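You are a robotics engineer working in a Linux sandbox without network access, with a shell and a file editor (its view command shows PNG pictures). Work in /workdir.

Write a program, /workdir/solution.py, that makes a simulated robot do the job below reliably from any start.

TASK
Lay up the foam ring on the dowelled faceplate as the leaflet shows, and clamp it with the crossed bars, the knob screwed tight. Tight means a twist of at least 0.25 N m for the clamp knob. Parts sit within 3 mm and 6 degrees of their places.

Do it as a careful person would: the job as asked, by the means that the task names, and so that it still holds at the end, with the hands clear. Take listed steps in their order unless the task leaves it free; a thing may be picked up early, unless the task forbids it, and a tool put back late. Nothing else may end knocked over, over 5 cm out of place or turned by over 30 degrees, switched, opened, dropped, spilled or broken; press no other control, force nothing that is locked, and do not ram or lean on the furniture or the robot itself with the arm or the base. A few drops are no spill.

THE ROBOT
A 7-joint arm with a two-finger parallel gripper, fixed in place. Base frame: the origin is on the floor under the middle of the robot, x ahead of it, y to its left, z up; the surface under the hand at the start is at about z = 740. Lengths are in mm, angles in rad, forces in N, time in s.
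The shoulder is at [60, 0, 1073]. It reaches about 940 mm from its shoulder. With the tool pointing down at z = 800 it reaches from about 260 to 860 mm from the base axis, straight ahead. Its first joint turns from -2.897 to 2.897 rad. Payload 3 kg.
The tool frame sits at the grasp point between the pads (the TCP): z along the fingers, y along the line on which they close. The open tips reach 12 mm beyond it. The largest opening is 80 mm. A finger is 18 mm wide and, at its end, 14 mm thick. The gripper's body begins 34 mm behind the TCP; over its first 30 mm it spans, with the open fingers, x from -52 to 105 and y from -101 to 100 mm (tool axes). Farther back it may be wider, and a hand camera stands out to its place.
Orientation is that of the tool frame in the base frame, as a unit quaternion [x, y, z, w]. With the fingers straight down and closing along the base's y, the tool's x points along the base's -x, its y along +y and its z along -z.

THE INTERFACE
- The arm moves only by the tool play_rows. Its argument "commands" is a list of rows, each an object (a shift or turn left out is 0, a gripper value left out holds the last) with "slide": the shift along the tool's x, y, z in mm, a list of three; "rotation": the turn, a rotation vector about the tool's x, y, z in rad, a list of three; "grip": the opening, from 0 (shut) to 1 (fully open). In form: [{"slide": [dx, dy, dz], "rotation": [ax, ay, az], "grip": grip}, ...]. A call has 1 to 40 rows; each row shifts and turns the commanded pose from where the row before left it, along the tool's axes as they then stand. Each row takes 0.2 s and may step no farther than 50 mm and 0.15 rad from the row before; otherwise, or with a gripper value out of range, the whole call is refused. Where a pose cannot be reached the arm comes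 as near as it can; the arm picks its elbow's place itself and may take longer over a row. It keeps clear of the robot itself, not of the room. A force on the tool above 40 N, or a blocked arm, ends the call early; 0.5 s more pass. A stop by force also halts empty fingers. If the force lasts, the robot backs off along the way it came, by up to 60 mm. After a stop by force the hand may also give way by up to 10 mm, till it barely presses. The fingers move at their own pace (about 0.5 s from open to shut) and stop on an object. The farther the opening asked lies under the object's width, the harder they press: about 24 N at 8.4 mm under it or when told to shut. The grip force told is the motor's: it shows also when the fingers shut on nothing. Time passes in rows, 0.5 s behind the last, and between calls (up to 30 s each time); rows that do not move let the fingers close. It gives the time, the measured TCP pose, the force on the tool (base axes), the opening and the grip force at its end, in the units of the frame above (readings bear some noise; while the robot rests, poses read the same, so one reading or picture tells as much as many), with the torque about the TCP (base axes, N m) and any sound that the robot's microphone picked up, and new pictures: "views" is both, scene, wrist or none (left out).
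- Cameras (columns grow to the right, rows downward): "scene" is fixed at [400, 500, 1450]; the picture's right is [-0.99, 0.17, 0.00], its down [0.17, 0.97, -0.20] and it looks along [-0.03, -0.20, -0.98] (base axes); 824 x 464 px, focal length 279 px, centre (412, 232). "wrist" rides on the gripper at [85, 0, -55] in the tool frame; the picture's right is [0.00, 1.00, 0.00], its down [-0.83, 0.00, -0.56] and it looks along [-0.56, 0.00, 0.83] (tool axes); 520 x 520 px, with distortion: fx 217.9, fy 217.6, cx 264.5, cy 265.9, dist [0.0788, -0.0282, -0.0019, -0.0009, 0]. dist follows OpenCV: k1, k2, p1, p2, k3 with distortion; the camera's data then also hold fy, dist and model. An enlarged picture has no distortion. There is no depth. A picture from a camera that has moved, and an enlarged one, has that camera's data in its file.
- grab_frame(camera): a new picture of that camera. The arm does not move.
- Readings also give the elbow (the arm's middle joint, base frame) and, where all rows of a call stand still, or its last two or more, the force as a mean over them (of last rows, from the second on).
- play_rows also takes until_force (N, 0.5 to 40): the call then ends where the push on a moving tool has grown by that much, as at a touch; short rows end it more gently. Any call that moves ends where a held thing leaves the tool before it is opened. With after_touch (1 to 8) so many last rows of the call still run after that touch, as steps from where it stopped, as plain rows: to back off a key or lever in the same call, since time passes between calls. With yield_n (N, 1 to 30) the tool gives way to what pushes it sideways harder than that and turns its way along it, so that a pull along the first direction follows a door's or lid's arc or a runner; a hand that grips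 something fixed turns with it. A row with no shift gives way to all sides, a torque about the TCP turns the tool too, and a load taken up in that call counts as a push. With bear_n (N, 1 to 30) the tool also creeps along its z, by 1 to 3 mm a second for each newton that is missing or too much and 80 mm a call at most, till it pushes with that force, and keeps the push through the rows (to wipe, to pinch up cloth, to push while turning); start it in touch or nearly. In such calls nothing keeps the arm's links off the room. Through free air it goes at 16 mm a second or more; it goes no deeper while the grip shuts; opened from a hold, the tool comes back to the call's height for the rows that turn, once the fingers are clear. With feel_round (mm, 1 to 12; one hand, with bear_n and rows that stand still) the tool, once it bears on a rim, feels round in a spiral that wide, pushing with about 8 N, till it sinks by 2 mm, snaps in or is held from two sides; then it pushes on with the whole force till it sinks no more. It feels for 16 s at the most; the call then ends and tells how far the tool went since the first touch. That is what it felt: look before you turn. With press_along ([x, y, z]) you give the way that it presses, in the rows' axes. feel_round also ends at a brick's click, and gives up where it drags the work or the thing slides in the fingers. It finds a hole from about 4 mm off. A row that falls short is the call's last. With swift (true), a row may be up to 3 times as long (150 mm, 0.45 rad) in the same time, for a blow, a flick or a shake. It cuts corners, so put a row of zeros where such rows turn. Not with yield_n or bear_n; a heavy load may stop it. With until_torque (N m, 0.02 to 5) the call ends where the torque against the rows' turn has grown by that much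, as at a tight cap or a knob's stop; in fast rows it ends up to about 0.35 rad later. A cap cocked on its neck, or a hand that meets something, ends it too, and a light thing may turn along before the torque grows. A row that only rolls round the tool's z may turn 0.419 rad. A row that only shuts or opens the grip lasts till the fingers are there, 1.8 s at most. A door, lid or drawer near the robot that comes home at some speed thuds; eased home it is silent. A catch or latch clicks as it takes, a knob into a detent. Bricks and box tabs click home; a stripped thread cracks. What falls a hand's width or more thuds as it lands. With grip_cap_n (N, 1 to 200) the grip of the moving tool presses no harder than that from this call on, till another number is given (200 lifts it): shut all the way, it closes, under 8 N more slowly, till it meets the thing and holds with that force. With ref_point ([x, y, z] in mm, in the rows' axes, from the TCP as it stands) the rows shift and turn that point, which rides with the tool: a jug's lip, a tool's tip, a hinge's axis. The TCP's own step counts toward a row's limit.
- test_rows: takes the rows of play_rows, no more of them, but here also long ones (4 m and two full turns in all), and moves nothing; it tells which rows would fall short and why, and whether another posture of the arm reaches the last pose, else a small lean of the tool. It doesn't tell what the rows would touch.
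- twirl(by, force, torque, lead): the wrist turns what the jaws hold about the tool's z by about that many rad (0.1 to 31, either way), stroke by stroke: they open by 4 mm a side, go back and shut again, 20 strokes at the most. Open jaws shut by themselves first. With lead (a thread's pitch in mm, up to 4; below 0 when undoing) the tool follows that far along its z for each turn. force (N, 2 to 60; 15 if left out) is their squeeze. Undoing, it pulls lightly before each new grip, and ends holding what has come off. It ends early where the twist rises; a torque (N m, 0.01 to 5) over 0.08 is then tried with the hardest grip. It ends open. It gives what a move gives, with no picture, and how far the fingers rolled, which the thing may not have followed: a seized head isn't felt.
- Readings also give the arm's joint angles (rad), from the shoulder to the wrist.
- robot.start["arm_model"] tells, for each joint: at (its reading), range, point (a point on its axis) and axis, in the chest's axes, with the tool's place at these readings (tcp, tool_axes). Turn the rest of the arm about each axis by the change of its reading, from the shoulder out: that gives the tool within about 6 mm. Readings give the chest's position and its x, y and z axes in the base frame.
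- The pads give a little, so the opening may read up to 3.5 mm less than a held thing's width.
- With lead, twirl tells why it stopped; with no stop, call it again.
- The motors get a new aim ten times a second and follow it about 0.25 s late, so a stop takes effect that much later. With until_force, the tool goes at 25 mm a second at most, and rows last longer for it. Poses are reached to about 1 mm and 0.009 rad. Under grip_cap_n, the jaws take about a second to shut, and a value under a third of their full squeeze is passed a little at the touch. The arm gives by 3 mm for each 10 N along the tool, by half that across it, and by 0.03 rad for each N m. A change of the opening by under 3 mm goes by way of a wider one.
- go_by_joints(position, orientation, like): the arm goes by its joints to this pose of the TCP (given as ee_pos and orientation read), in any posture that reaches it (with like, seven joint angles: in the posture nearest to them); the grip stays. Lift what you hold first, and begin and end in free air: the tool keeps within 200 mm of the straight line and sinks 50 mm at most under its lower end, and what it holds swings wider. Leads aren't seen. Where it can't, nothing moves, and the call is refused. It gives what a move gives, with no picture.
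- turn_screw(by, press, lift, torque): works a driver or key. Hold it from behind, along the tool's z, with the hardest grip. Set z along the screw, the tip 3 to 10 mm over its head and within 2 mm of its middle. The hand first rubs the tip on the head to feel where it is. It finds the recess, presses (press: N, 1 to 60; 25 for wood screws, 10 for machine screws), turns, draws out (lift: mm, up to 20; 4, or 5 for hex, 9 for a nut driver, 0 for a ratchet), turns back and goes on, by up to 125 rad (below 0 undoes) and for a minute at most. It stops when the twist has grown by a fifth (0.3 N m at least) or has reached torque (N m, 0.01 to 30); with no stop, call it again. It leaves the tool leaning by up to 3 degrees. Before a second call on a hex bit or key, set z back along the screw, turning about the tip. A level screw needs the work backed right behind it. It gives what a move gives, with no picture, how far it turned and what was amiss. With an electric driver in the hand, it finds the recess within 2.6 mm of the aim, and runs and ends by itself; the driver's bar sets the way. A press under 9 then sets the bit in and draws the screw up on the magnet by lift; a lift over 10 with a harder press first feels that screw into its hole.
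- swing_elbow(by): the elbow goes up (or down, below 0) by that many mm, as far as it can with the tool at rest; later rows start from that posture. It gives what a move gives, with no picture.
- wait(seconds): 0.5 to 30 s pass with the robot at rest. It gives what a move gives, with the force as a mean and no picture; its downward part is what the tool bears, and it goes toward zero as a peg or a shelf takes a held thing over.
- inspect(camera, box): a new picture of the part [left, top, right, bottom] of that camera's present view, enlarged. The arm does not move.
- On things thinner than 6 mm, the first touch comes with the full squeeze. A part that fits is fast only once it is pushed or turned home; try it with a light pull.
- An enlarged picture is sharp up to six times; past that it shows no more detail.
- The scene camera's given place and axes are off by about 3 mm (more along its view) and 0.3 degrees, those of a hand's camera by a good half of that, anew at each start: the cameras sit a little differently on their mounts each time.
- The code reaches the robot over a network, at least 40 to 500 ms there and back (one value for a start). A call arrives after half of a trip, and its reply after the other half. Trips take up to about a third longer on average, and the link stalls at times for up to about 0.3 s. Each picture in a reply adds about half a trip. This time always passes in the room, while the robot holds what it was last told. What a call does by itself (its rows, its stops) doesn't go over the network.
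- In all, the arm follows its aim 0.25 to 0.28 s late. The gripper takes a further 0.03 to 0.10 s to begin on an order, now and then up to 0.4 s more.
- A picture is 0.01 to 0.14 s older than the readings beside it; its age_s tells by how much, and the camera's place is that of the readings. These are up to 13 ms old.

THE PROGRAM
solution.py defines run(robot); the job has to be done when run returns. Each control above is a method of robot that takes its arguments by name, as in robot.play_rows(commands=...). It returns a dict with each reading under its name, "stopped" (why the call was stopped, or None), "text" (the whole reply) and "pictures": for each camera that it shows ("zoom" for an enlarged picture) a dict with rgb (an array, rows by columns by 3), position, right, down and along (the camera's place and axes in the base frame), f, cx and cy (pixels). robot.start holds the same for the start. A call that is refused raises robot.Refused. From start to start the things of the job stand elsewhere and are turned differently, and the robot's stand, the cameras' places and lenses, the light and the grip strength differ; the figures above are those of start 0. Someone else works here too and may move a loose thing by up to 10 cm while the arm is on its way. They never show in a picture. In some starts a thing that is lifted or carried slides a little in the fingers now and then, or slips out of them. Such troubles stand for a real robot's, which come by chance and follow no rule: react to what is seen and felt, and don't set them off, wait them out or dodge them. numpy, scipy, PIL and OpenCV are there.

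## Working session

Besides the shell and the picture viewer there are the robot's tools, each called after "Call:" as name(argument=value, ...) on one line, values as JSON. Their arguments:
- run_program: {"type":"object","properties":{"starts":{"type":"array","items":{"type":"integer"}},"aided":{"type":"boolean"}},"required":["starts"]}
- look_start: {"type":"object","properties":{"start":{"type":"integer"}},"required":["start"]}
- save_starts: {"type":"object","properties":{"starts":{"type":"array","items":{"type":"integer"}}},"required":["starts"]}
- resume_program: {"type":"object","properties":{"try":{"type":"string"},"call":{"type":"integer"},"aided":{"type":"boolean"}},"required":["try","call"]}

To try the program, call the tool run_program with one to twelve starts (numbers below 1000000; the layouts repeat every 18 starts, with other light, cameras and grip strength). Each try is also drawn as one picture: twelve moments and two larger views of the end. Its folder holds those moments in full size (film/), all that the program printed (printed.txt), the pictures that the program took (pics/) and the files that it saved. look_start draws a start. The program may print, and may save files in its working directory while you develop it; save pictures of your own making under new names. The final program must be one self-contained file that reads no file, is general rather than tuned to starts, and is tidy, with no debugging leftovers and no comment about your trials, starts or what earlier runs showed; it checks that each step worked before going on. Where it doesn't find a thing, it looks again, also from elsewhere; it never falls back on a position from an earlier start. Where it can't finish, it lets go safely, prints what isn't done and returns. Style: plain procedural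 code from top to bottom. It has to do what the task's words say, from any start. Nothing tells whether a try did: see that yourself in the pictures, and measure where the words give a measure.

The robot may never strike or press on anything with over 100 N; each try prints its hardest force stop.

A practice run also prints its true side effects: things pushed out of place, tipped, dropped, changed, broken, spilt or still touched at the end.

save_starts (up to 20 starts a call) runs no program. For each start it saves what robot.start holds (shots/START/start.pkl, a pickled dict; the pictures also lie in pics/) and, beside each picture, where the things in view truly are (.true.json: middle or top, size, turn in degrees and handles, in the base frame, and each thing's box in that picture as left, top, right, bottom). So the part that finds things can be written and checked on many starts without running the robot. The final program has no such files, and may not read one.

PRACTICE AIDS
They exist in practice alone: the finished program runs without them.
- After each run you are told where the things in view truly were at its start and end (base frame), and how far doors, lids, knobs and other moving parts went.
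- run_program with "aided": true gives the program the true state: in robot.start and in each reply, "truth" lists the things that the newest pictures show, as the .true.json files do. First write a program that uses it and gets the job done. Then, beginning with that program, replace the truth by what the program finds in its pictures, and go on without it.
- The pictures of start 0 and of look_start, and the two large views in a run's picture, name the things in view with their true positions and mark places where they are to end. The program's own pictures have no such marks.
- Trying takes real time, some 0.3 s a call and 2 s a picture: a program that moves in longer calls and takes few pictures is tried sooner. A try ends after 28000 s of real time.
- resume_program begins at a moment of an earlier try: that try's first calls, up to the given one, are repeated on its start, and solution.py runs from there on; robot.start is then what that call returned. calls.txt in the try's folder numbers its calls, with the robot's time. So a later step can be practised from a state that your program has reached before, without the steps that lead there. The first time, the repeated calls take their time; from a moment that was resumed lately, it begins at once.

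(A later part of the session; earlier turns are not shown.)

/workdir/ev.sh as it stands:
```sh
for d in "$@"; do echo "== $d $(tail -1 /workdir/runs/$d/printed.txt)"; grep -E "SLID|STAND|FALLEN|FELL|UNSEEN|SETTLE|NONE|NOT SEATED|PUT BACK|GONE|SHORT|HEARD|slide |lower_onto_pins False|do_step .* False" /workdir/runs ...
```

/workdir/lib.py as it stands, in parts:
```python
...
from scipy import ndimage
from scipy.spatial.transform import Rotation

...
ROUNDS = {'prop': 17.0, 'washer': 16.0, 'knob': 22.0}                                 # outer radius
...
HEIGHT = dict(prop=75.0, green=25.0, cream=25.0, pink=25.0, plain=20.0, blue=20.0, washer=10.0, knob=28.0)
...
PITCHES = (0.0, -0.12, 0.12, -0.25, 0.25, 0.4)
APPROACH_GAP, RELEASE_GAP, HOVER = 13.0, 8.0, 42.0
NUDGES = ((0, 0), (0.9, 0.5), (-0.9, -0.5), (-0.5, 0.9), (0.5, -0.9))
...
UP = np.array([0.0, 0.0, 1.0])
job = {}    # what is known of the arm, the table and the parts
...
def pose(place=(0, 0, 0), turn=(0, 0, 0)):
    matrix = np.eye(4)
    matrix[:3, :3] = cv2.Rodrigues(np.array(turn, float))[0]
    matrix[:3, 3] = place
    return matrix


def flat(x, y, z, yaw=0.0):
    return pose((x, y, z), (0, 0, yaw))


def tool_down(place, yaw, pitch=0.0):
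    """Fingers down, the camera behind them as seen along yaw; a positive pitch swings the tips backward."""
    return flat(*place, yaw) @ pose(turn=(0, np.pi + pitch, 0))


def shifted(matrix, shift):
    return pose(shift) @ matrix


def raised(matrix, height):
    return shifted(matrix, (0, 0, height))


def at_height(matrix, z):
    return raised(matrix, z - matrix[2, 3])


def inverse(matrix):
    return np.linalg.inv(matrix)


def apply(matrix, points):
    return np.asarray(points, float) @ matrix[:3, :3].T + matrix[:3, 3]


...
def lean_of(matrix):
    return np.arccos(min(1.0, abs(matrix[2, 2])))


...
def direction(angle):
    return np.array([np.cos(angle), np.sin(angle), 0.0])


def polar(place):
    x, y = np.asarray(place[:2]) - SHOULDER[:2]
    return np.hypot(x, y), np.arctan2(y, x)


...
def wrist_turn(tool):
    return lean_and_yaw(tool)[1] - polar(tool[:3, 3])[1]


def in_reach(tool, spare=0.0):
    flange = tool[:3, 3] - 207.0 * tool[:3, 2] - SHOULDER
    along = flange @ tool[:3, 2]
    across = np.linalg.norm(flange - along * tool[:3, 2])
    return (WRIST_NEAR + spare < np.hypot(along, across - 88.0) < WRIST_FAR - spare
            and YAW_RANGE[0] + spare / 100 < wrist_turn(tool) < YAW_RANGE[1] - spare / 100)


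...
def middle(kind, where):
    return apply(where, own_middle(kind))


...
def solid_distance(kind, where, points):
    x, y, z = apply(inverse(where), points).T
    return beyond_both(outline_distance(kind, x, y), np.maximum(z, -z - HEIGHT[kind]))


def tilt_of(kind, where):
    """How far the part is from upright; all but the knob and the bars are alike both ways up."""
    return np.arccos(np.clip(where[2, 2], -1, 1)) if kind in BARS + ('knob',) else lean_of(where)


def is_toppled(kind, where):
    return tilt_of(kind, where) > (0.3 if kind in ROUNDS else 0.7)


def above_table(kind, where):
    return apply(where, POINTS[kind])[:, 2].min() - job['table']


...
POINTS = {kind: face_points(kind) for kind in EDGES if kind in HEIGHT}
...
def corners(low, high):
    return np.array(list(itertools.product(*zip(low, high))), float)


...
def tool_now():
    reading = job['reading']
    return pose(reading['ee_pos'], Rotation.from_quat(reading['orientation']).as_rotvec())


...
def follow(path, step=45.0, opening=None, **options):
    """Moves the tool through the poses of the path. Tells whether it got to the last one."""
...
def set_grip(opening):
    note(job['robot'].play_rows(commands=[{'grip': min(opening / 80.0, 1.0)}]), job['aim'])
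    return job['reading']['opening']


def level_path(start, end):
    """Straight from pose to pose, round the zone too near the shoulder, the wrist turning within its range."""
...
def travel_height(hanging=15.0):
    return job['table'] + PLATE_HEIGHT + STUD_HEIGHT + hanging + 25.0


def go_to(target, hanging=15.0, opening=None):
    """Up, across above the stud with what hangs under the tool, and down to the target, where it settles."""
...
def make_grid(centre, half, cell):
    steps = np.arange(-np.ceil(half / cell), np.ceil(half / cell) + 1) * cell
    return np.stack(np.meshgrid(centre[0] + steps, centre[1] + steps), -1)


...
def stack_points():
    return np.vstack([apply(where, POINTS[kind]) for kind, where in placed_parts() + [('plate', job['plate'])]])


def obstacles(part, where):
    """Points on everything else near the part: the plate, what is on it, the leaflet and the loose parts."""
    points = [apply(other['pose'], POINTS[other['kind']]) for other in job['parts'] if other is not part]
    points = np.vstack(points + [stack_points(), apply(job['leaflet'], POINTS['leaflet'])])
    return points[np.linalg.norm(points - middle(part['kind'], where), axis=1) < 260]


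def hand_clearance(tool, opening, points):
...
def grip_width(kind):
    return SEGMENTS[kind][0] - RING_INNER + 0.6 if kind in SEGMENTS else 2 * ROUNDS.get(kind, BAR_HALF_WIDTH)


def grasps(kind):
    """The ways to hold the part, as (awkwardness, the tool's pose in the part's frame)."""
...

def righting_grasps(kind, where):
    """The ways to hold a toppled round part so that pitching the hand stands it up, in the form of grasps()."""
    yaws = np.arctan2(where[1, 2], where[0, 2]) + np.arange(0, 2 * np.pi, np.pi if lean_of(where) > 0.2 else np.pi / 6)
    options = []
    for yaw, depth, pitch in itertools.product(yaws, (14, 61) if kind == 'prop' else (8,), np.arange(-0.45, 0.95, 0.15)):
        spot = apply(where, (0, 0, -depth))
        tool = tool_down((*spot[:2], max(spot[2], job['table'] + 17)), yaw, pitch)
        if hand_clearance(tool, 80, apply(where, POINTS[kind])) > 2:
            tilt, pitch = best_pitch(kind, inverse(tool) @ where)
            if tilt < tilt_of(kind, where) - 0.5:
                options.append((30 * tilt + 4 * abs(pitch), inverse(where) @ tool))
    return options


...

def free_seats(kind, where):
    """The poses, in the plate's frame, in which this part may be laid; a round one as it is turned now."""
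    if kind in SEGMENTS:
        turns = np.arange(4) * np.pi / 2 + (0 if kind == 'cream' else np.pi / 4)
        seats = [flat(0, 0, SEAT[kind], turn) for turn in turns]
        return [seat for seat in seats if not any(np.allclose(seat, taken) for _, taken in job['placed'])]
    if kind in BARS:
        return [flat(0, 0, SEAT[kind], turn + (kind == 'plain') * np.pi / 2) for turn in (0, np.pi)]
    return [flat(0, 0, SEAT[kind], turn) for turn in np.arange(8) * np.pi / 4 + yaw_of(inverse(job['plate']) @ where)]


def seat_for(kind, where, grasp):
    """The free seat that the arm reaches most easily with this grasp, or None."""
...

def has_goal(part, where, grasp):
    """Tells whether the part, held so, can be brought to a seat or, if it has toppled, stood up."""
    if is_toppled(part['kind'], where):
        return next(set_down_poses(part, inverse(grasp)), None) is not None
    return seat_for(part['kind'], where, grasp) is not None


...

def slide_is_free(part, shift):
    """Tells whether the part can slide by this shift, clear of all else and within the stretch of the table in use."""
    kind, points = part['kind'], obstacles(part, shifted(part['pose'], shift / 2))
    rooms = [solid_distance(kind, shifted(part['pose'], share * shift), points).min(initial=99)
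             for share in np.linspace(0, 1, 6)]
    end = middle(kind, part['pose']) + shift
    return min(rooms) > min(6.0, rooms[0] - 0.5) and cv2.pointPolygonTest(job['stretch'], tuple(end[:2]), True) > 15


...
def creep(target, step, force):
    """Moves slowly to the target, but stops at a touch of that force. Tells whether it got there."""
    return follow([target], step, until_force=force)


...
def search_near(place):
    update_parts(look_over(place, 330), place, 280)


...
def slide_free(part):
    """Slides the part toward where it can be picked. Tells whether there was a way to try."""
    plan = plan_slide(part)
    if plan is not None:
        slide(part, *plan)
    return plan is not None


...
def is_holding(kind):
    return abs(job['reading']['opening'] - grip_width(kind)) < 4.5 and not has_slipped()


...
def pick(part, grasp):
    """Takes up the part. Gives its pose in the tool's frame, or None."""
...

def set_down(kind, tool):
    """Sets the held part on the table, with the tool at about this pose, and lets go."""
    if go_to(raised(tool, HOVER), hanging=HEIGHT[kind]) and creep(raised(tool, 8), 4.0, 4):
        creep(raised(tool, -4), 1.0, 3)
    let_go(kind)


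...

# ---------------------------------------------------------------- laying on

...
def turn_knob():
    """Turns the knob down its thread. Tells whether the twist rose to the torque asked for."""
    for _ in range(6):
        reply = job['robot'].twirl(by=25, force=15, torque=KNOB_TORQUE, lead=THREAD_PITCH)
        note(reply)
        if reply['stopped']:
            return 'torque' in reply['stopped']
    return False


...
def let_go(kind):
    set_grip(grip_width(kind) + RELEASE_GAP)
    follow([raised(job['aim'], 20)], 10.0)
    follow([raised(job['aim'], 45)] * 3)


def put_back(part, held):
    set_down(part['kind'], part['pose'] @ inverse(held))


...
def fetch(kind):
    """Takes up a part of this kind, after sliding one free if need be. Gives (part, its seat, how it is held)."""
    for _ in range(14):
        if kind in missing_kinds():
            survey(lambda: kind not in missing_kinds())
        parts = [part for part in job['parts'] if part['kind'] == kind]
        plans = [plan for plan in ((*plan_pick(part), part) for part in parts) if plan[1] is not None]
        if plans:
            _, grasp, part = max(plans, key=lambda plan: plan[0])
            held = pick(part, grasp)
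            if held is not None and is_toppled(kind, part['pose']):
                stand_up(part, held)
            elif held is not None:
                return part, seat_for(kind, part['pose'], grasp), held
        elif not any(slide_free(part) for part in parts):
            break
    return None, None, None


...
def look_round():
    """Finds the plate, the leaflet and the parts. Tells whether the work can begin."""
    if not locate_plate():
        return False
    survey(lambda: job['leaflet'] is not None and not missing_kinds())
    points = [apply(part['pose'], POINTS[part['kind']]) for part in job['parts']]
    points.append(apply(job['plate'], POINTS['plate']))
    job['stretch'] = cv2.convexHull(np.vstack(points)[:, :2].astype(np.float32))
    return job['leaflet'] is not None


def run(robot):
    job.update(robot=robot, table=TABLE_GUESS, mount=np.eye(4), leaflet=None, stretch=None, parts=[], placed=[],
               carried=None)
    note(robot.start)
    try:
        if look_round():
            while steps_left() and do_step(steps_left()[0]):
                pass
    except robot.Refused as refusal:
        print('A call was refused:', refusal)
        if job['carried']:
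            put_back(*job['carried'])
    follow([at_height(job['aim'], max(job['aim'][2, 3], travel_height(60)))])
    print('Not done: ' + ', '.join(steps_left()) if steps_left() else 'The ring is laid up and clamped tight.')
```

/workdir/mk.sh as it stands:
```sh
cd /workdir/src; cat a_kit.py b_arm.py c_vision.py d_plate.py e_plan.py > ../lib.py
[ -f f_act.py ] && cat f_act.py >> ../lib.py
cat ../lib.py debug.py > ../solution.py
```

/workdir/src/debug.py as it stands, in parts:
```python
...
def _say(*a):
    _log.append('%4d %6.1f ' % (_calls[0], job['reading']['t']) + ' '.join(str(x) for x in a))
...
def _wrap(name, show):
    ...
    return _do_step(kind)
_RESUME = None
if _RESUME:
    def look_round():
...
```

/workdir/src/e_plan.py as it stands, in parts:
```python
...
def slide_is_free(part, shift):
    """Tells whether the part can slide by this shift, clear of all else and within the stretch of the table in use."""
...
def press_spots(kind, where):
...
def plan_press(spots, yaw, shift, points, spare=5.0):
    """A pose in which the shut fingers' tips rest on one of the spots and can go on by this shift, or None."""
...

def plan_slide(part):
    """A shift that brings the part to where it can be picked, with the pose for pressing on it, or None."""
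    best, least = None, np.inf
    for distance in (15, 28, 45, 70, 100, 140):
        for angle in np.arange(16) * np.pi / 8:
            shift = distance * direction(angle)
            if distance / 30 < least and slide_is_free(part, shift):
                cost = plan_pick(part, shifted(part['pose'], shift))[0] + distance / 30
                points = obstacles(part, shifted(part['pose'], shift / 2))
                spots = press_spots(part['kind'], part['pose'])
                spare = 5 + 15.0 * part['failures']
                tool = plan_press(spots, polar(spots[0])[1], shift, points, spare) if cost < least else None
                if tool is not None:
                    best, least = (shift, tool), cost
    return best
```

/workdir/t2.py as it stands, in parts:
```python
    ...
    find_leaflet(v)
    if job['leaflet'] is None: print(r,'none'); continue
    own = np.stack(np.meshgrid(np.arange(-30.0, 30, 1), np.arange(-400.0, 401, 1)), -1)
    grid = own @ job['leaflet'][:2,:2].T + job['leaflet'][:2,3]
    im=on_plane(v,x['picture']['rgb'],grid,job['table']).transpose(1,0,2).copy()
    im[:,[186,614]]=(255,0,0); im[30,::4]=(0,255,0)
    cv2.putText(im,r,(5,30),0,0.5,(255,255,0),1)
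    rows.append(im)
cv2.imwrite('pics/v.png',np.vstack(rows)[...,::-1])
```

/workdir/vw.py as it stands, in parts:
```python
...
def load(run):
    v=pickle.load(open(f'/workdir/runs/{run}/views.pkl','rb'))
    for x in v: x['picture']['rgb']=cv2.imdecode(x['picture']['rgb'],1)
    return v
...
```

View /workdir/pics/v.png

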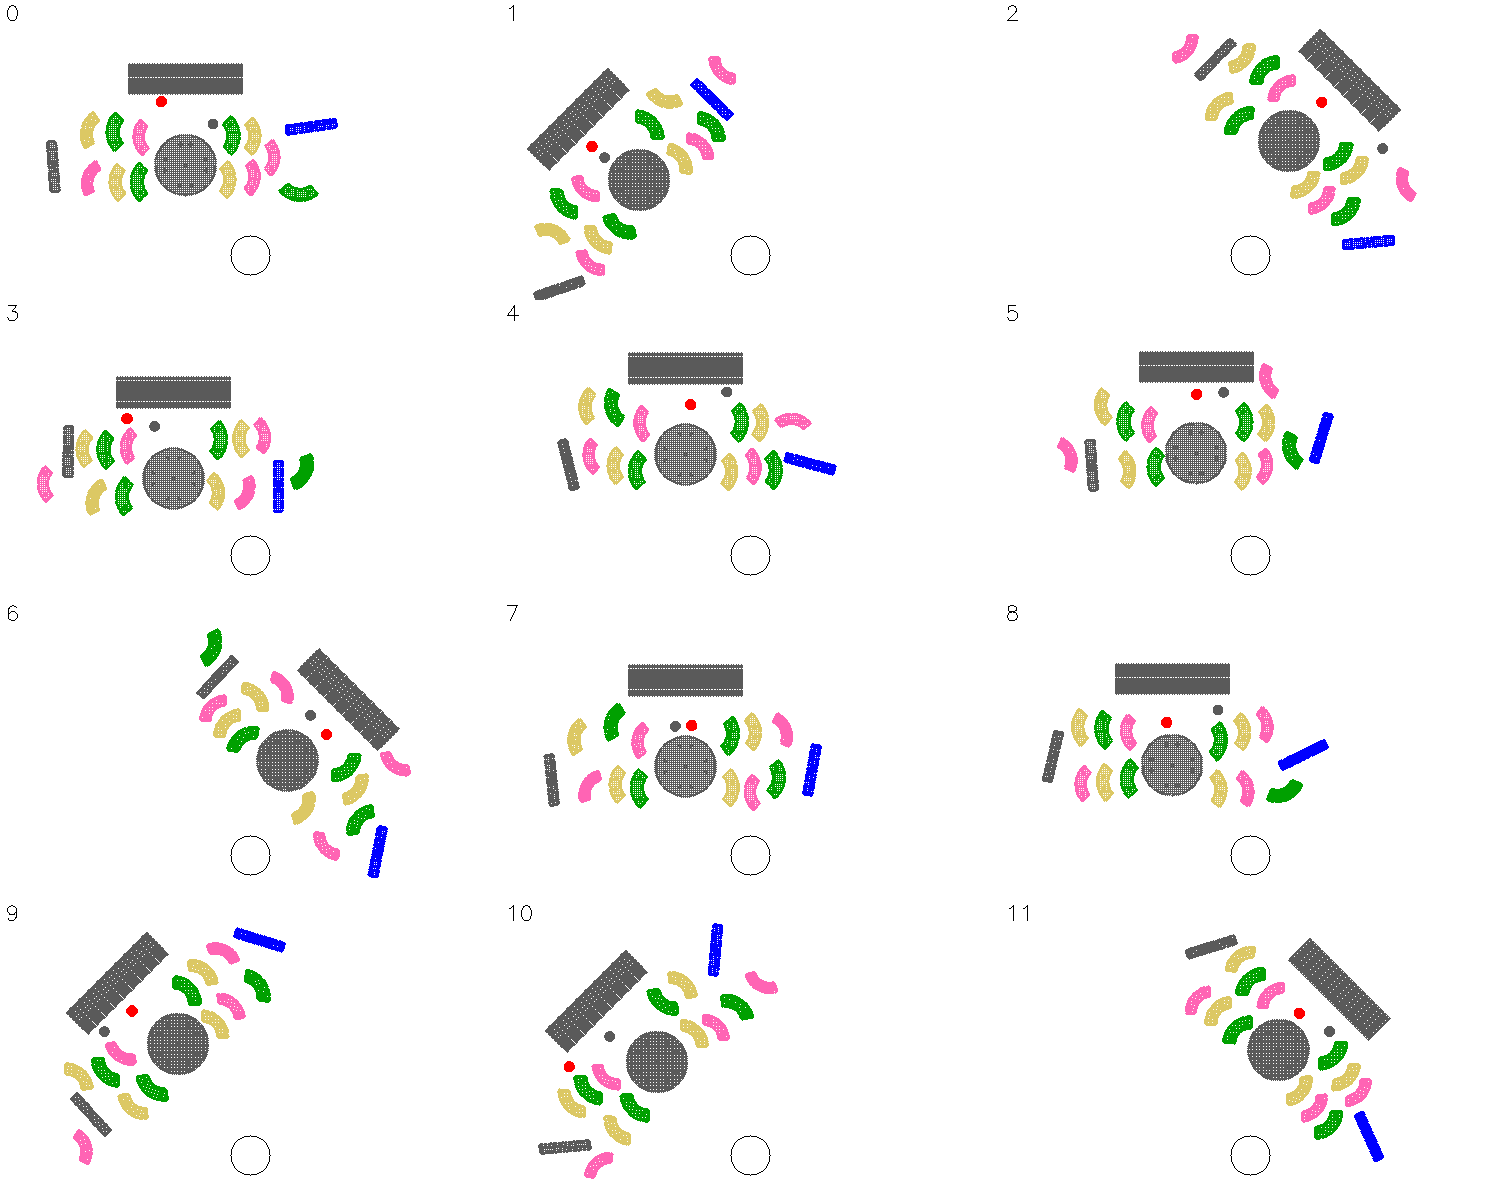

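```bash
cd /workdir && python3 - <<'E'
p='src/e_plan.py'; s=open(p).read()
a=s.index('def righting_grasps'); b=s.index('def free_seats')
s=s[:a]+s[b:]
a=s.index('def has_goal'); b=s.index('def slide_is_free')
s=s[:a]+'''def room_to_pick(part, tool, points):
    """The hand's clearance in this grasp of the part; none where the arm cannot go there and lift."""
    spare = 15.0 * part['failures']
    if not (in_reach(tool, spare) and in_reach(raised(tool, 140), spare)):
        return 0.0
    return hand_clearance(tool, grip_width(part['kind']) + APPROACH_GAP, points)


def plan_pick(part, where=None):
    """The best grasp of the part that the arm reaches, there and at a seat, with the hand clear: (cost, grasp)."""
    kind, where = part['kind'], part['pose'] if where is None else where
    best, points = (np.inf, None), obstacles(part, where)
    for cost, grasp in sorted(grasps(kind), key=lambda option: option[0]):
        if cost >= best[0] or is_toppled(kind, where):
            break
        tool = where @ grasp
        room = room_to_pick(part, tool, points)
        cost += 0.3 * max(0.0, 14 - room) + 0.5 * (not in_reach(tool, 15 * part['failures'] + 15)) + 4 * lean_of(tool)
        if room > 3.5 and cost < best[0] and seat_for(kind, where, grasp) is not None:
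            best = (cost, grasp)
    return best


'''+s[b:]
s+='''def side_grasps(part, where):
    """The ways open to hold a toppled round part so that pitching the hand tilts it: (the hand's pitch, grasp)."""
    kind = part['kind']
    points = np.vstack([obstacles(part, where), apply(where, POINTS[kind])])
    yaws = np.arctan2(where[1, 2], where[0, 2]) + np.arange(0, 2 * np.pi, np.pi if lean_of(where) > 0.2 else np.pi / 6)
    for pitch, depth, yaw in itertools.product(SIDE_PITCHES, (14, 61) if kind == 'prop' else (7,), yaws):
        spot = apply(where, (0, 0, -depth))
        tool = tool_down((*spot[:2], max(spot[2], job['table'] + 17)), yaw, pitch)
        if room_to_pick(part, tool, points) > 3.5:
            yield pitch, inverse(where) @ tool


def on_table(kind, held, tool):
    return raised(tool, -above_table(kind, tool @ held))


def righting_pitch(kind, held):
    """The hand's pitch at which the held part can be stood on the table, or None."""
    tools = {pitch: tool_down((0, 0, 0), 0, pitch) for pitch in np.arange(-0.9, 1.4, 0.03)}
    for tilt, pitch in sorted((tilt_of(kind, tool @ held), pitch) for pitch, tool in tools.items()):
        if tilt < STEADY[kind] and hand_clearance(on_table(kind, held, tools[pitch]), 60, np.zeros((0, 3))) > 6:
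            return pitch
    return None


def free_spots(part):
    """Places on the table with room round them, the roomiest first."""
    places = make_grid(job['plate'][:2, 3], 720, 30.0).reshape(-1, 2)
    places = np.array([place for place in places if within_table(place) > 40 and 330 < polar(place)[0] < 700])
    rooms = KDTree(everything_but(part)[:, :2]).query(places)[0]
    return [places[index] for index in np.argsort(-rooms)[:25] if rooms[index] > 40]


def set_down_poses(part, held, pitch, spots):
    """The poses in which the hand, so pitched, can set the held part down on one of these spots."""
    kind = part['kind']
    for spot in spots:
        points = obstacles(part, flat(*spot, job['table']))
        for turn in np.array((0, 1, -1, 2, -2, 3, -3)) * 0.5 + 2.4 * (pitch > 0.3):
            tool = on_table(kind, held, tool_down((*spot, 0), polar(spot)[1] + turn, pitch))
            if (in_reach(tool, 25) and in_reach(raised(tool, 180), 25) and hand_clearance(tool, 60, points) > 6
                    and solid_distance(kind, tool @ held, points).min(initial=99) > 20):
                yield tool


def plan_righting(part, where, spots):
    """A grasp of the toppled part and the tool's pose in which it then stands on one of the spots, or None."""
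    for _, grasp in side_grasps(part, where):
        pitch = righting_pitch(part['kind'], inverse(grasp))
        if pitch is not None:
            for tool in set_down_poses(part, inverse(grasp), pitch, spots):
                return grasp, tool
    return None


def plan_moving(part, spots):
    """A grasp of the toppled part and the tool's pose for laying it where it can then be stood up, or None."""
    for pitch, grasp in itertools.islice(side_grasps(part, part['pose']), 2):
        for tool in set_down_poses(part, inverse(grasp), pitch, spots[:8]):
            if plan_righting(part, tool @ inverse(grasp), spots[:8]) is not None:
                return grasp, tool
    return None


'''
s=s.replace('''def obstacles(part, where):
    """Points on everything else near the part: the plate, what is on it, the leaflet and the loose parts."""
    points = [apply(other['pose'], POINTS[other['kind']]) for other in job['parts'] if other is not part]
    points = np.vstack(points + [stack_points(), apply(job['leaflet'], POINTS['leaflet'])])
    return points[np.linalg.norm(points - middle(part['kind'], where), axis=1) < 260]
''','''def everything_but(part):
    """Points on the plate, what is on it, the leaflet and the other loose parts."""
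    points = [apply(other['pose'], POINTS[other['kind']]) for other in job['parts'] if other is not part]
    return np.vstack(points + [stack_points(), apply(job['leaflet'], POINTS['leaflet'])])


def obstacles(part, where):
    points = everything_but(part)
    return points[np.linalg.norm(points - middle(part['kind'], where), axis=1) < 260]


def within_table(place):
    """How far the place lies inside the stretch of the table over which the kit was laid out."""
    return cv2.pointPolygonTest(job['stretch'], tuple(place[:2]), True)
''')
s=s.replace("cv2.pointPolygonTest(job['stretch'], tuple(end[:2]), True) > 15","within_table(end) > 15")
open(p,'w').write(s)

p='src/a_kit.py'; s=open(p).read()
s=s.replace("from scipy.spatial.transform","from scipy.spatial import KDTree\nfrom scipy.spatial.transform")
s=s.replace("APPROACH_GAP, RELEASE_GAP,","SIDE_PITCHES = (-0.2, -0.3, -0.1, 0.0, 0.8, 0.7, 0.6, -0.42, 0.15, 0.3, 0.45)\nSTEADY = dict(prop=0.22, washer=0.6, knob=0.3)      # tilt from which a part rocks upright by itself\nAPPROACH_GAP, RELEASE_GAP,")
open(p,'w').write(s)

p='src/f_act.py'; s=open(p).read()
a=s.index('def set_down('); b=s.index('# ---------------------------------------------------------------- laying on')
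s=s[:a]+'''def set_down(kind, tools):
    """Sets the held part on the table, in the first of these poses that the tool reaches, and lets go."""
    for tool in tools:
        if go_to(raised(tool, HOVER), hanging=HEIGHT[kind]):
            if creep(raised(tool, 8), 4.0, 4):
                creep(raised(tool, -4), 1.0, 3)
            break
        if not is_holding(kind):
            break
    let_go(kind)


def stand_up(part):
    """Stands a toppled round part up, or lays it where there is room for that. Tells whether there was a way to try."""
    kind, spots = part['kind'], free_spots(part)
    if kind not in ROUNDS or not is_toppled(kind, part['pose']):
        return False
    plan = plan_righting(part, part['pose'], spots) or plan_moving(part, spots)
    if plan is not None and pick(part, plan[0]) is not None:
        set_down(kind, [plan[1], part['pose'] @ plan[0]])
        search_near(tool_now()[:3, 3])
    return plan is not None


'''+s[b:]
s=s.replace("set_down(part['kind'], part['pose'] @ inverse(held))","set_down(part['kind'], [part['pose'] @ inverse(held)])")
s=s.replace('''            if held is not None and is_toppled(kind, part['pose']):
                stand_up(part, held)
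            elif held is not None:
''','''            if held is not None:
''')
s=s.replace("elif not any(slide_free(part) for part in parts):","elif not any(stand_up(part) or slide_free(part) for part in parts):")
a=s.index("    points = [apply(part['pose'], POINTS[part['kind']]) for part in job['parts']]\n    points.append"); b=s.index('def run(')
s=s[:a]+'''    if job['leaflet'] is None:
        return False
    points = apply(inverse(job['leaflet']), everything_but(None))
    low, high = points.min(0), points.max(0) * (0, 1, 0)
    job['stretch'] = cv2.convexHull(apply(job['leaflet'], corners(low, high))[:, :2].astype(np.float32))
    return True


'''+s[b:]
open(p,'w').write(s)

p='src/debug.py'; s=open(p).read()
import re
s=re.sub(r"_wrap\('stand_up'.*\n","_wrap('stand_up', lambda r, part: 'STAND UP tilt %.2f %s' % (tilt_of(part['kind'], part['pose']), r) if is_toppled(part['kind'], part['pose']) else None)\n_wrap('plan_moving', lambda r, *a: 'MOVING %s' % (r is not None))\n",s)
open(p,'w').write(s)
E
sh mk.sh; cat > t6.py <<'E'
import pickle,sys,time,numpy as np
from lib import *
np.set_printoptions(precision=2, suppress=True, linewidth=200)
L=pickle.load(open('layouts.pkl','rb'))
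rng=np.random.default_rng(1)
def setup(plate,parts):
    job.update(table=740.,plate=plate,leaflet=plate@flat(285,0,-21),placed=[],parts=[dict(kind=k,pose=p,failures=0) for k,p in parts])
    points = apply(inverse(job['leaflet']), everything_but(None))
    low, high = points.min(0), points.max(0) * (0, 1, 0)
    job['stretch'] = cv2.convexHull(apply(job['leaflet'], corners(low, high))[:, :2].astype(np.float32))
if __name__=='__main__':
 for i,(plate,parts) in enumerate(L):
  for rep in range(3):
    setup(plate,parts)
    c=[p for p in job['parts'] if p['kind']=='prop']
    if not c: continue
    part=c[0]; o=part['pose'][:3,3].copy()
    for k in range(200):
        w=flat(o[0]+rng.normal()*45,o[1]+rng.normal()*45,757,rng.uniform(0,6.28))@pose(turn=(0,np.pi/2,0))@pose((0,0,37.5))
        if solid_distance('prop',w,obstacles(part,w)).min()>0: break
    part['pose']=w; t=time.time(); spots=free_spots(part)
    how,plan='right',plan_righting(part,w,spots)
    if plan is None: how,plan='move ',plan_moving(part,spots)
    gap=solid_distance('prop',w,obstacles(part,w)).min()
    if plan is None: print(i,'NONE r=%.0f gap %.0f'%(polar(w[:3,3])[0],gap),len(spots),len(list(side_grasps(part,w))),'%.1fs'%(time.time()-t)); continue
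    g,tool=plan
    print(i,how,'r=%.0f gap %.0f pick lean %.2f turn %.2f ->'%(polar(w[:3,3])[0],gap,lean_of(w@g),wrist_turn(w@g)),'lean %.2f tilt %.2f r=%.0f turn %.1f'%(lean_of(tool),tilt_of('prop',tool@inverse(g)),polar(tool[:3,3])[0],wrist_turn(tool)),'%.1fs'%(time.time()-t))
E
python3 t6.py
```

```text
0 right r=665 gap 18 pick lean 0.20 turn -0.27 -> lean 1.38 tilt 0.01 r=630 turn 1.4 0.2s
0 NONE r=685 gap 39 25 0 0.2s
0 NONE r=654 gap 52 25 0 0.1s
1 right r=779 gap 32 pick lean 0.70 turn 1.92 -> lean 0.78 tilt 0.09 r=600 turn 0.0 0.3s
1 right r=752 gap 23 pick lean 0.80 turn 1.94 -> lean 0.78 tilt 0.01 r=600 turn 0.0 0.1s
1 NONE r=764 gap 30 16 0 0.1s
2 move  r=681 gap 24 pick lean 0.20 turn 2.58 -> lean 0.20 tilt 1.57 r=577 turn 0.0 0.6s
2 move  r=686 gap 40 pick lean 0.20 turn -1.09 -> lean 0.20 tilt 1.57 r=577 turn 0.0 1.2s
2 right r=644 gap 27 pick lean 0.70 turn -1.54 -> lean 0.78 tilt 0.09 r=577 turn 0.0 0.1s
3 NONE r=709 gap 9 25 0 0.1s
3 right r=741 gap 12 pick lean 0.20 turn -1.74 -> lean 1.38 tilt 0.01 r=555 turn 0.9 0.0s
3 NONE r=712 gap 10 25 0 0.1s
4 right r=584 gap 38 pick lean 0.10 turn 0.24 -> lean 1.38 tilt 0.09 r=662 turn 1.4 0.1s
4 right r=695 gap 36 pick lean 0.10 turn -0.97 -> lean 1.38 tilt 0.09 r=662 turn 1.4 0.2s
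4 NONE r=704 gap 29 25 0 0.1s
5 right r=645 gap 42 pick lean 0.30 turn 1.67 -> lean 1.26 tilt 0.01 r=689 turn 2.4 0.2s
5 move  r=648 gap 50 pick lean 0.20 turn 1.62 -> lean 0.20 tilt 1.57 r=689 turn -0.0 0.8s
5 move  r=644 gap 16 pick lean 0.20 turn -0.83 -> lean 0.20 tilt 1.57 r=689 turn -0.0 0.8s
6 right r=455 gap 6 pick lean 0.20 turn 3.08 -> lean 1.38 tilt 0.01 r=639 turn 1.4 0.1s
6 right r=637 gap 31 pick lean 0.00 turn -0.68 -> lean 1.38 tilt 0.19 r=645 turn 1.4 0.1s
6 right r=565 gap 5 pick lean 0.20 turn 2.27 -> lean 1.38 tilt 0.01 r=639 turn 1.4 0.1s
7 right r=590 gap 21 pick lean 0.10 turn -1.21 -> lean 1.38 tilt 0.09 r=634 turn 1.4 0.1s
7 move  r=603 gap 1 pick lean 0.20 turn 0.89 -> lean 0.20 tilt 1.57 r=634 turn 0.0 0.1s
7 right r=580 gap 35 pick lean 0.20 turn 1.49 -> lean 1.38 tilt 0.01 r=634 turn 1.4 0.0s
8 right r=620 gap 4 pick lean 0.20 turn 2.14 -> lean 1.38 tilt 0.01 r=642 turn 1.4 0.0s
8 right r=649 gap 36 pick lean 0.60 turn 1.22 -> lean 0.81 tilt 0.16 r=642 turn -0.0 0.0s
8 move  r=663 gap 6 pick lean 0.10 turn 0.33 -> lean 0.10 tilt 1.57 r=642 turn -0.0 0.1s
9 right r=749 gap 26 pick lean 0.20 turn 1.11 -> lean 1.38 tilt 0.01 r=511 turn 2.4 0.1s
9 right r=675 gap 28 pick lean 0.20 turn -1.40 -> lean 1.38 tilt 0.01 r=511 turn 2.4 0.1s
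9 NONE r=762 gap 30 15 0 0.2s
10 move  r=748 gap 12 pick lean 0.20 turn -0.20 -> lean 0.20 tilt 1.57 r=691 turn -0.5 0.2s
10 NONE r=791 gap 11 14 1 0.2s
10 move  r=754 gap 5 pick lean 0.20 turn -1.21 -> lean 0.20 tilt 1.57 r=691 turn -0.5 0.6s
11 right r=559 gap 21 pick lean 0.10 turn 0.07 -> lean 1.38 tilt 0.09 r=678 turn 2.4 0.1s
11 right r=685 gap 21 pick lean 0.20 turn 0.39 -> lean 1.38 tilt 0.01 r=678 turn 2.4 0.0s
11 NONE r=554 gap 14 25 0 0.2s
12 NONE r=712 gap 26 25 0 0.2s
12 move  r=728 gap 16 pick lean 0.30 turn 1.74 -> lean 0.30 tilt 1.57 r=693 turn 0.0 0.3s
12 move  r=722 gap 4 pick lean 0.30 turn 1.81 -> lean 0.30 tilt 1.57 r=693 turn 0.0 0.3s
13 right r=826 gap 9 pick lean 0.20 turn -0.34 -> lean 1.38 tilt 0.01 r=671 turn 2.4 0.0s
13 right r=828 gap 1 pick lean 0.20 turn -0.34 -> lean 1.38 tilt 0.01 r=671 turn 2.4 0.0s
13 right r=760 gap 17 pick lean 0.20 turn -1.47 -> lean 1.38 tilt 0.01 r=671 turn 2.4 0.0s
14 NONE r=562 gap 2 25 0 0.3s
14 right r=630 gap 3 pick lean 0.00 turn -1.55 -> lean 1.38 tilt 0.19 r=631 turn 1.4 0.3s
14 move  r=626 gap 2 pick lean 0.20 turn 0.32 -> lean 0.20 tilt 1.57 r=649 turn -1.0 0.4s
15 move  r=662 gap 18 pick lean 0.10 turn 0.35 -> lean 0.10 tilt 1.57 r=682 turn 0.0 0.1s
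15 right r=673 gap 30 pick lean 0.20 turn 3.06 -> lean 1.38 tilt 0.01 r=655 turn 1.4 0.0s
15 right r=619 gap 4 pick lean 0.10 turn -0.79 -> lean 1.38 tilt 0.09 r=655 turn 1.4 0.1s
16 move  r=708 gap 19 pick lean 0.20 turn 0.24 -> lean 0.20 tilt 1.57 r=537 turn 0.0 0.2s
16 right r=649 gap 29 pick lean 0.10 turn -0.89 -> lean 1.38 tilt 0.09 r=550 turn 2.9 0.1s
16 right r=672 gap 2 pick lean 0.20 turn 2.89 -> lean 1.38 tilt 0.01 r=550 turn 2.9 0.1s
17 right r=756 gap 2 pick lean 0.20 turn -0.27 -> lean 1.38 tilt 0.01 r=633 turn 2.4 0.0s
17 right r=653 gap 28 pick lean 0.20 turn 0.03 -> lean 1.38 tilt 0.01 r=633 turn 2.4 0.0s
17 right r=634 gap 19 pick lean 0.10 turn 1.13 -> lean 1.38 tilt 0.09 r=633 turn 2.4 0.0s
```

```bash
cd /workdir && python3 - <<'E'
p='src/e_plan.py'; s=open(p).read()
s=s.replace('''    for pitch, depth, yaw in itertools.product(SIDE_PITCHES, (14, 61) if kind == 'prop' else (7,), yaws):
        spot = apply(where, (0, 0, -depth))
        tool = tool_down((*spot[:2], max(spot[2], job['table'] + 17)), yaw, pitch)
        if room_to_pick(part, tool, points) > 3.5:
            yield pitch, inverse(where) @ tool
''','''    rolls, depths = ((0.0, 0.25, -0.25), (14, 61, 38)) if kind == 'prop' else ((0.0,), (7,))
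    for roll, depth, pitch, yaw in itertools.product(rolls, depths, SIDE_PITCHES, yaws):
        spot = apply(where, (0, 0, -depth))
        tool = pose((*spot[:2], max(spot[2], job['table'] + 17)), roll * direction(yaw)) @ tool_down((0, 0, 0), yaw, pitch)
        tool = shifted(tool, 26 * abs(roll) * (pose(turn=roll * direction(yaw))[:3, 2]))
        if room_to_pick(part, tool, points) > 3.5:
            yield pitch, inverse(where) @ tool
''')
a=s.index('def plan_slide'); b=s.index('def side_grasps')
old=s[a:b]; s=s[:a]+s[b:]
s+='''def pick_cost(part, where):
    if part['kind'] in ROUNDS and is_toppled(part['kind'], where):
        return 0.0 if any(side_grasps(part, where)) else np.inf
    return plan_pick(part, where)[0]


def plan_slide(part):
    """A shift that brings the part to where it can be picked, with the pose for pressing on it, or None.

    A segment or bar that stands on its edge is tipped over by such a shift."""
    kind, where = part['kind'], part['pose']
    toppled, spots = is_toppled(kind, where), press_spots(kind, where)
    tipping = toppled and kind not in ROUNDS
    angles = np.arctan2(-where[1, 2], -where[0, 2]) + np.array([0, np.pi]) if tipping else np.arange(16) * np.pi / 8
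    best, least = None, np.inf
    for distance, angle in itertools.product((35,) if tipping else (15, 28, 45, 70, 100, 140), angles):
        shift = distance * direction(angle)
        if distance / 30 < least and slide_is_free(part, shift):
            cost = distance / 30 + (0.0 if tipping else pick_cost(part, shifted(where, shift)))
            if cost < least:
                shift = min(distance, 35 if toppled else 140) * direction(angle)
                points = obstacles(part, shifted(where, shift / 2))
                tool = plan_press(spots, polar(spots[0])[1], shift, points, 5 + 15.0 * part['failures'])
                if tool is not None:
                    best, least = (shift, tool), cost
    return best


'''
s=s.replace("if distance / 30 < least and slide","if distance / 30 < least - 1e-6 and slide")
open(p,'w').write(s)

p='t6.py'; s=open(p).read()
s=s.replace("len(list(side_grasps(part,w))),","len(list(side_grasps(part,w))),(plan_slide(part) or [None])[0],")
s=s.replace("    print(i,how","    if 0: print(i,how").replace("range(3)","range(6)")
open(p,'w').write(s)

p='src/debug.py'; s=open(p).read()
s=s.replace("_RESUME = None\n","""_DROP, _STOP = [], 99
_go_to = go_to
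def go_to(target, hanging=15.0, opening=None):
    if job.get('carried') and _DROP and _DROP[0][0] == job['carried'][0]['kind']:
        share = _DROP.pop(0)[1]
        top = at_height(job['aim'], travel_height(hanging))
        follow([top])
        if share:
            path = level_path(job['aim'], at_height(target, top[2, 3]))
            follow(path[:max(1, int(share * len(path)))])
        set_grip(70)
        job['robot'].wait(seconds=1); _say('DROPPED at', tool_now()[:3, 3])
        return False
    return _go_to(target, hanging, opening)
_steps_left = steps_left
_do_step2 = do_step
def do_step(kind):
    return len(job['placed']) < _STOP and _do_step2(kind)
_RESUME = None
""")
open(p,'w').write(s)
E
sh mk.sh; python3 t6.py; sed -i 's/SLID|STAND/SLID|DROPPED|MOVING|STAND/' ev.sh
```

```text
1 NONE r=764 gap 30 16 0 [-13.86   5.74   0.  ] 1.6s
3 NONE r=773 gap 9 25 0 [ 0. 15.  0.] 0.4s
3 NONE r=725 gap 3 25 0 [-13.39  32.34   0.  ] 3.6s
4 NONE r=621 gap 9 25 0 [15.  0.  0.] 1.6s
6 NONE r=536 gap 15 25 0 [-10.61 -10.61   0.  ] 3.6s
7 NONE r=558 gap 6 25 0 [28.  0.  0.] 3.5s
8 NONE r=534 gap 1 25 0 [15.  0.  0.] 0.9s
11 NONE r=589 gap 14 25 0 [15.  0.  0.] 2.0s
12 NONE r=760 gap 34 25 0 [10.61 10.61  0.  ] 1.3s
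13 NONE r=810 gap 16 25 0 [-13.86  -5.74   0.  ] 0.8s
13 NONE r=847 gap 14 25 0 [-25.87 -10.72   0.  ] 0.6s
15 NONE r=678 gap 22 25 0 [-10.61  10.61   0.  ] 2.7s
15 NONE r=675 gap 22 25 0 [-5.74 13.86  0.  ] 2.0s
16 NONE r=791 gap 8 25 0 [24.75 24.75  0.  ] 1.6s
16 NONE r=764 gap 12 25 0 [15.  0.  0.] 1.0s
17 NONE r=780 gap 3 25 0 None 0.6s
```

```bash
cd /workdir && cat > mkdrop.sh <<'E'
sh /workdir/mk.sh; sed -i "s/^_DROP, _STOP = .*/_DROP, _STOP = $1, $2/" /workdir/solution.py; grep -n "^_DROP, " /workdir/solution.py
E
sh mkdrop.sh "[('prop',0),('prop',0.5),('prop',0)]" 1
```

```text
1578:_DROP, _STOP = [('prop',0),('prop',0.5),('prop',0)], 1
```

Call:
run_program(starts=[9,10,11,12])

```text
start 9: the program ran to its end; ended at 406 s after 157 calls; force stops 7, the hardest at 54 N; side effects: none; picture: runs/025_start9/film.png
truly, at the start (base frame, mm): green foam segment middle [327.0, 391.0, 752.0], turned 53.0 degrees; green foam segment middle [391.0, 578.0, 752.0], turned 43.0 degrees; green foam segment middle [736.0, -31.0, 752.0], turned -145.0 degrees; green foam segment middle [718.0, 251.0, 752.0], turned -136.0 degrees; cream foam segment middle [252.0, 468.0, 752.0], turned 51.0 degrees; cream foam segment middle [375.0, 685.0, 752.0], turned -132.0 degrees; cream foam segment middle [584.0, 139.0, 752.0], turned -136.0 degrees; cream foam segment middle [793.0, 189.0, 752.0], turned -128.0 degrees; pink foam segment middle [92.0, 666.0, 752.0], turned -165.0 degrees; pink foam segment middle [463.0, 517.0, 752.0], turned 57.0 degrees; pink foam segment middle [657.0, 75.0, 752.0], turned -132.0 degrees; pink foam segment middle [870.0, 107.0, 752.0], turned -115.0 degrees; centre prop middle [636.0, 472.0, 777.0], turned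 -124.0 degrees; plain clamp bar middle [222.0, 636.0, 750.0], turned 42.0 degrees; blue clamp bar middle [920.0, -38.0, 750.0], turned 73.0 degrees; thick washer middle [553.0, 583.0, 745.0], turned 36.0 degrees
truly, at the end (base frame, mm): green foam segment middle [327.0, 391.0, 752.0], turned 53.0 degrees; green foam segment middle [391.0, 578.0, 752.0], turned 43.0 degrees; green foam segment middle [736.0, -31.0, 752.0], turned -145.0 degrees; green foam segment middle [718.0, 251.0, 752.0], turned -136.0 degrees; cream foam segment middle [252.0, 468.0, 752.0], turned 51.0 degrees; cream foam segment middle [375.0, 685.0, 752.0], turned -132.0 degrees; cream foam segment middle [584.0, 139.0, 752.0], turned -136.0 degrees; cream foam segment middle [793.0, 189.0, 752.0], turned -128.0 degrees; pink foam segment middle [92.0, 666.0, 752.0], turned -165.0 degrees; pink foam segment middle [463.0, 517.0, 752.0], turned 57.0 degrees; pink foam segment middle [657.0, 75.0, 752.0], turned -132.0 degrees; pink foam segment middle [870.0, 107.0, 752.0], turned -115.0 degrees; centre prop middle [321.0, 419.0, 802.0], turned -91.0 degrees; plain clamp bar middle [168.0, 513.0, 840.0], turned -28.0 degrees; blue clamp bar middle [920.0, -38.0, 750.0], turned 73.0 degrees; thick washer middle [553.0, 583.0, 745.0], turned 36.0 degrees
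Not done: prop, green, green, green, green, cream, cream, cream, cream, pink, pink, pink, pink, plain, blue, washer, knob
cpu 94 views 44 placed 0

start 10: the program ran to its end; ended at 454 s after 158 calls; force stops 0; side effects: none; picture: runs/025_start10/film.png
truly, at the start (base frame, mm): green foam segment middle [248.0, 460.0, 752.0], turned 47.0 degrees; green foam segment middle [320.0, 648.0, 752.0], turned 43.0 degrees; green foam segment middle [654.0, 53.0, 752.0], turned -124.0 degrees; green foam segment middle [671.0, 348.0, 752.0], turned 52.0 degrees; cream foam segment middle [158.0, 532.0, 752.0], turned 41.0 degrees; cream foam segment middle [266.0, 714.0, 752.0], turned 43.0 degrees; cream foam segment middle [547.0, 222.0, 752.0], turned -135.0 degrees; cream foam segment middle [742.0, 269.0, 752.0], turned -131.0 degrees; pink foam segment middle [21.0, 606.0, 752.0], turned -49.0 degrees; pink foam segment middle [370.0, 576.0, 752.0], turned 49.0 degrees; pink foam segment middle [571.0, 136.0, 752.0], turned -134.0 degrees; pink foam segment middle [746.0, -45.0, 752.0], turned 62.0 degrees; centre prop middle [413.0, 723.0, 777.0], turned 83.0 degrees; plain clamp bar middle [92.0, 740.0, 750.0], turned 95.0 degrees; blue clamp bar middle [880.0, 138.0, 750.0], turned -5.0 degrees; thick washer middle [534.0, 561.0, 745.0], turned 37.0 degrees
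truly, at the end (base frame, mm): green foam segment middle [248.0, 460.0, 752.0], turned 47.0 degrees; green foam segment middle [320.0, 648.0, 752.0], turned 43.0 degrees; green foam segment middle [654.0, 53.0, 752.0], turned -124.0 degrees; green foam segment middle [671.0, 348.0, 752.0], turned 52.0 degrees; cream foam segment middle [158.0, 532.0, 752.0], turned 41.0 degrees; cream foam segment middle [266.0, 714.0, 752.0], turned 43.0 degrees; cream foam segment middle [547.0, 222.0, 752.0], turned -135.0 degrees; cream foam segment middle [742.0, 269.0, 752.0], turned -131.0 degrees; pink foam segment middle [21.0, 606.0, 752.0], turned -49.0 degrees; pink foam segment middle [370.0, 576.0, 752.0], turned 49.0 degrees; pink foam segment middle [571.0, 136.0, 752.0], turned -134.0 degrees; pink foam segment middle [746.0, -45.0, 752.0], turned 62.0 degrees; centre prop middle [431.0, 274.0, 799.0], turned 100.0 degrees; plain clamp bar middle [92.0, 740.0, 750.0], turned 95.0 degrees; blue clamp bar middle [880.0, 138.0, 750.0], turned -5.0 degrees; thick washer middle [534.0, 561.0, 745.0], turned 37.0 degrees
Not done: prop, green, green, green, green, cream, cream, cream, cream, pink, pink, pink, pink, plain, blue, washer, knob
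cpu 152 views 55 placed 0

start 11: the program ran to its end; ended at 464 s after 173 calls; force stops 0; side effects: none; picture: runs/025_start11/film.png
truly, at the start (base frame, mm): green foam segment middle [561.0, 49.0, 752.0], turned -48.0 degrees; green foam segment middle [754.0, -2.0, 752.0], turned -47.0 degrees; green foam segment middle [181.0, -314.0, 752.0], turned 136.0 degrees; green foam segment middle [458.0, -333.0, 752.0], turned 135.0 degrees; cream foam segment middle [636.0, 128.0, 752.0], turned -42.0 degrees; cream foam segment middle [845.0, 39.0, 752.0], turned -51.0 degrees; cream foam segment middle [317.0, -199.0, 752.0], turned 141.0 degrees; cream foam segment middle [371.0, -385.0, 752.0], turned 134.0 degrees; pink foam segment middle [679.0, 210.0, 752.0], turned -40.0 degrees; pink foam segment middle [699.0, -82.0, 752.0], turned -46.0 degrees; pink foam segment middle [247.0, -259.0, 752.0], turned 138.0 degrees; pink foam segment middle [309.0, -435.0, 752.0], turned 138.0 degrees; centre prop middle [627.0, -197.0, 777.0], turned -17.0 degrees; plain clamp bar middle [892.0, 155.0, 750.0], turned 107.0 degrees; blue clamp bar middle [134.0, -476.0, 750.0], turned 24.0 degrees; thick washer middle [554.0, -318.0, 745.0], turned -137.0 degrees
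truly, at the end (base frame, mm): green foam segment middle [561.0, 49.0, 752.0], turned -48.0 degrees; green foam segment middle [754.0, -2.0, 752.0], turned -47.0 degrees; green foam segment middle [181.0, -314.0, 752.0], turned 136.0 degrees; green foam segment middle [458.0, -333.0, 752.0], turned 135.0 degrees; cream foam segment middle [636.0, 128.0, 752.0], turned -42.0 degrees; cream foam segment middle [845.0, 39.0, 752.0], turned -51.0 degrees; cream foam segment middle [317.0, -199.0, 752.0], turned 141.0 degrees; cream foam segment middle [371.0, -385.0, 752.0], turned 134.0 degrees; pink foam segment middle [679.0, 210.0, 752.0], turned -40.0 degrees; pink foam segment middle [699.0, -82.0, 752.0], turned -46.0 degrees; pink foam segment middle [247.0, -259.0, 752.0], turned 138.0 degrees; pink foam segment middle [309.0, -435.0, 752.0], turned 138.0 degrees; centre prop middle [362.0, -381.0, 802.0], turned -165.0 degrees; plain clamp bar middle [892.0, 155.0, 750.0], turned 107.0 degrees; blue clamp bar middle [134.0, -476.0, 750.0], turned 24.0 degrees; thick washer middle [554.0, -318.0, 745.0], turned -137.0 degrees
Not done: prop, green, green, green, green, cream, cream, cream, cream, pink, pink, pink, pink, plain, blue, washer, knob
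cpu 94 views 50 placed 0

start 12: the program ran to its end; ended at 468 s after 172 calls; force stops 1, the hardest at 46 N; side effects: none; picture: runs/025_start12/film.png
truly, at the start (base frame, mm): green foam segment middle [488.0, -336.0, 752.0], turned -91.0 degrees; green foam segment middle [580.0, -532.0, 752.0], turned -88.0 degrees; green foam segment middle [-47.0, -354.0, 752.0], turned 90.0 degrees; green foam segment middle [136.0, -522.0, 752.0], turned 88.0 degrees; cream foam segment middle [593.0, -353.0, 752.0], turned -96.0 degrees; cream foam segment middle [662.0, -535.0, 752.0], turned -92.0 degrees; cream foam segment middle [129.0, -321.0, 752.0], turned 92.0 degrees; cream foam segment middle [40.0, -535.0, 752.0], turned 89.0 degrees; pink foam segment middle [825.0, -405.0, 752.0], turned -86.0 degrees; pink foam segment middle [496.0, -535.0, 752.0], turned -92.0 degrees; pink foam segment middle [41.0, -345.0, 752.0], turned 91.0 degrees; pink foam segment middle [-51.0, -576.0, 752.0], turned -77.0 degrees; centre prop middle [413.0, -650.0, 777.0], turned 174.0 degrees; plain clamp bar middle [743.0, -471.0, 750.0], turned -88.0 degrees; blue clamp bar middle [-200.0, -404.0, 750.0], turned -164.0 degrees; thick washer middle [397.0, -583.0, 745.0], turned 106.0 degrees
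truly, at the end (base frame, mm): green foam segment middle [488.0, -336.0, 752.0], turned -91.0 degrees; green foam segment middle [580.0, -532.0, 752.0], turned -88.0 degrees; green foam segment middle [-47.0, -354.0, 752.0], turned 90.0 degrees; green foam segment middle [136.0, -522.0, 752.0], turned 88.0 degrees; cream foam segment middle [593.0, -353.0, 752.0], turned -96.0 degrees; cream foam segment middle [662.0, -535.0, 752.0], turned -92.0 degrees; cream foam segment middle [129.0, -321.0, 752.0], turned 92.0 degrees; cream foam segment middle [41.0, -535.0, 752.0], turned 88.0 degrees; pink foam segment middle [825.0, -405.0, 752.0], turned -86.0 degrees; pink foam segment middle [496.0, -535.0, 752.0], turned -92.0 degrees; pink foam segment middle [41.0, -345.0, 752.0], turned 91.0 degrees; pink foam segment middle [-51.0, -576.0, 752.0], turned -77.0 degrees; centre prop middle [-3.0, -458.0, 757.0], turned -124.0 degrees; plain clamp bar middle [742.0, -461.0, 750.0], turned -89.0 degrees; blue clamp bar middle [-200.0, -404.0, 750.0], turned -164.0 degrees; thick washer middle [397.0, -583.0, 745.0], turned 106.0 degrees
Not done: prop, green, green, green, green, cream, cream, cream, cream, pink, pink, pink, pink, plain, blue, washer, knob
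cpu 135 views 59 placed 0
```

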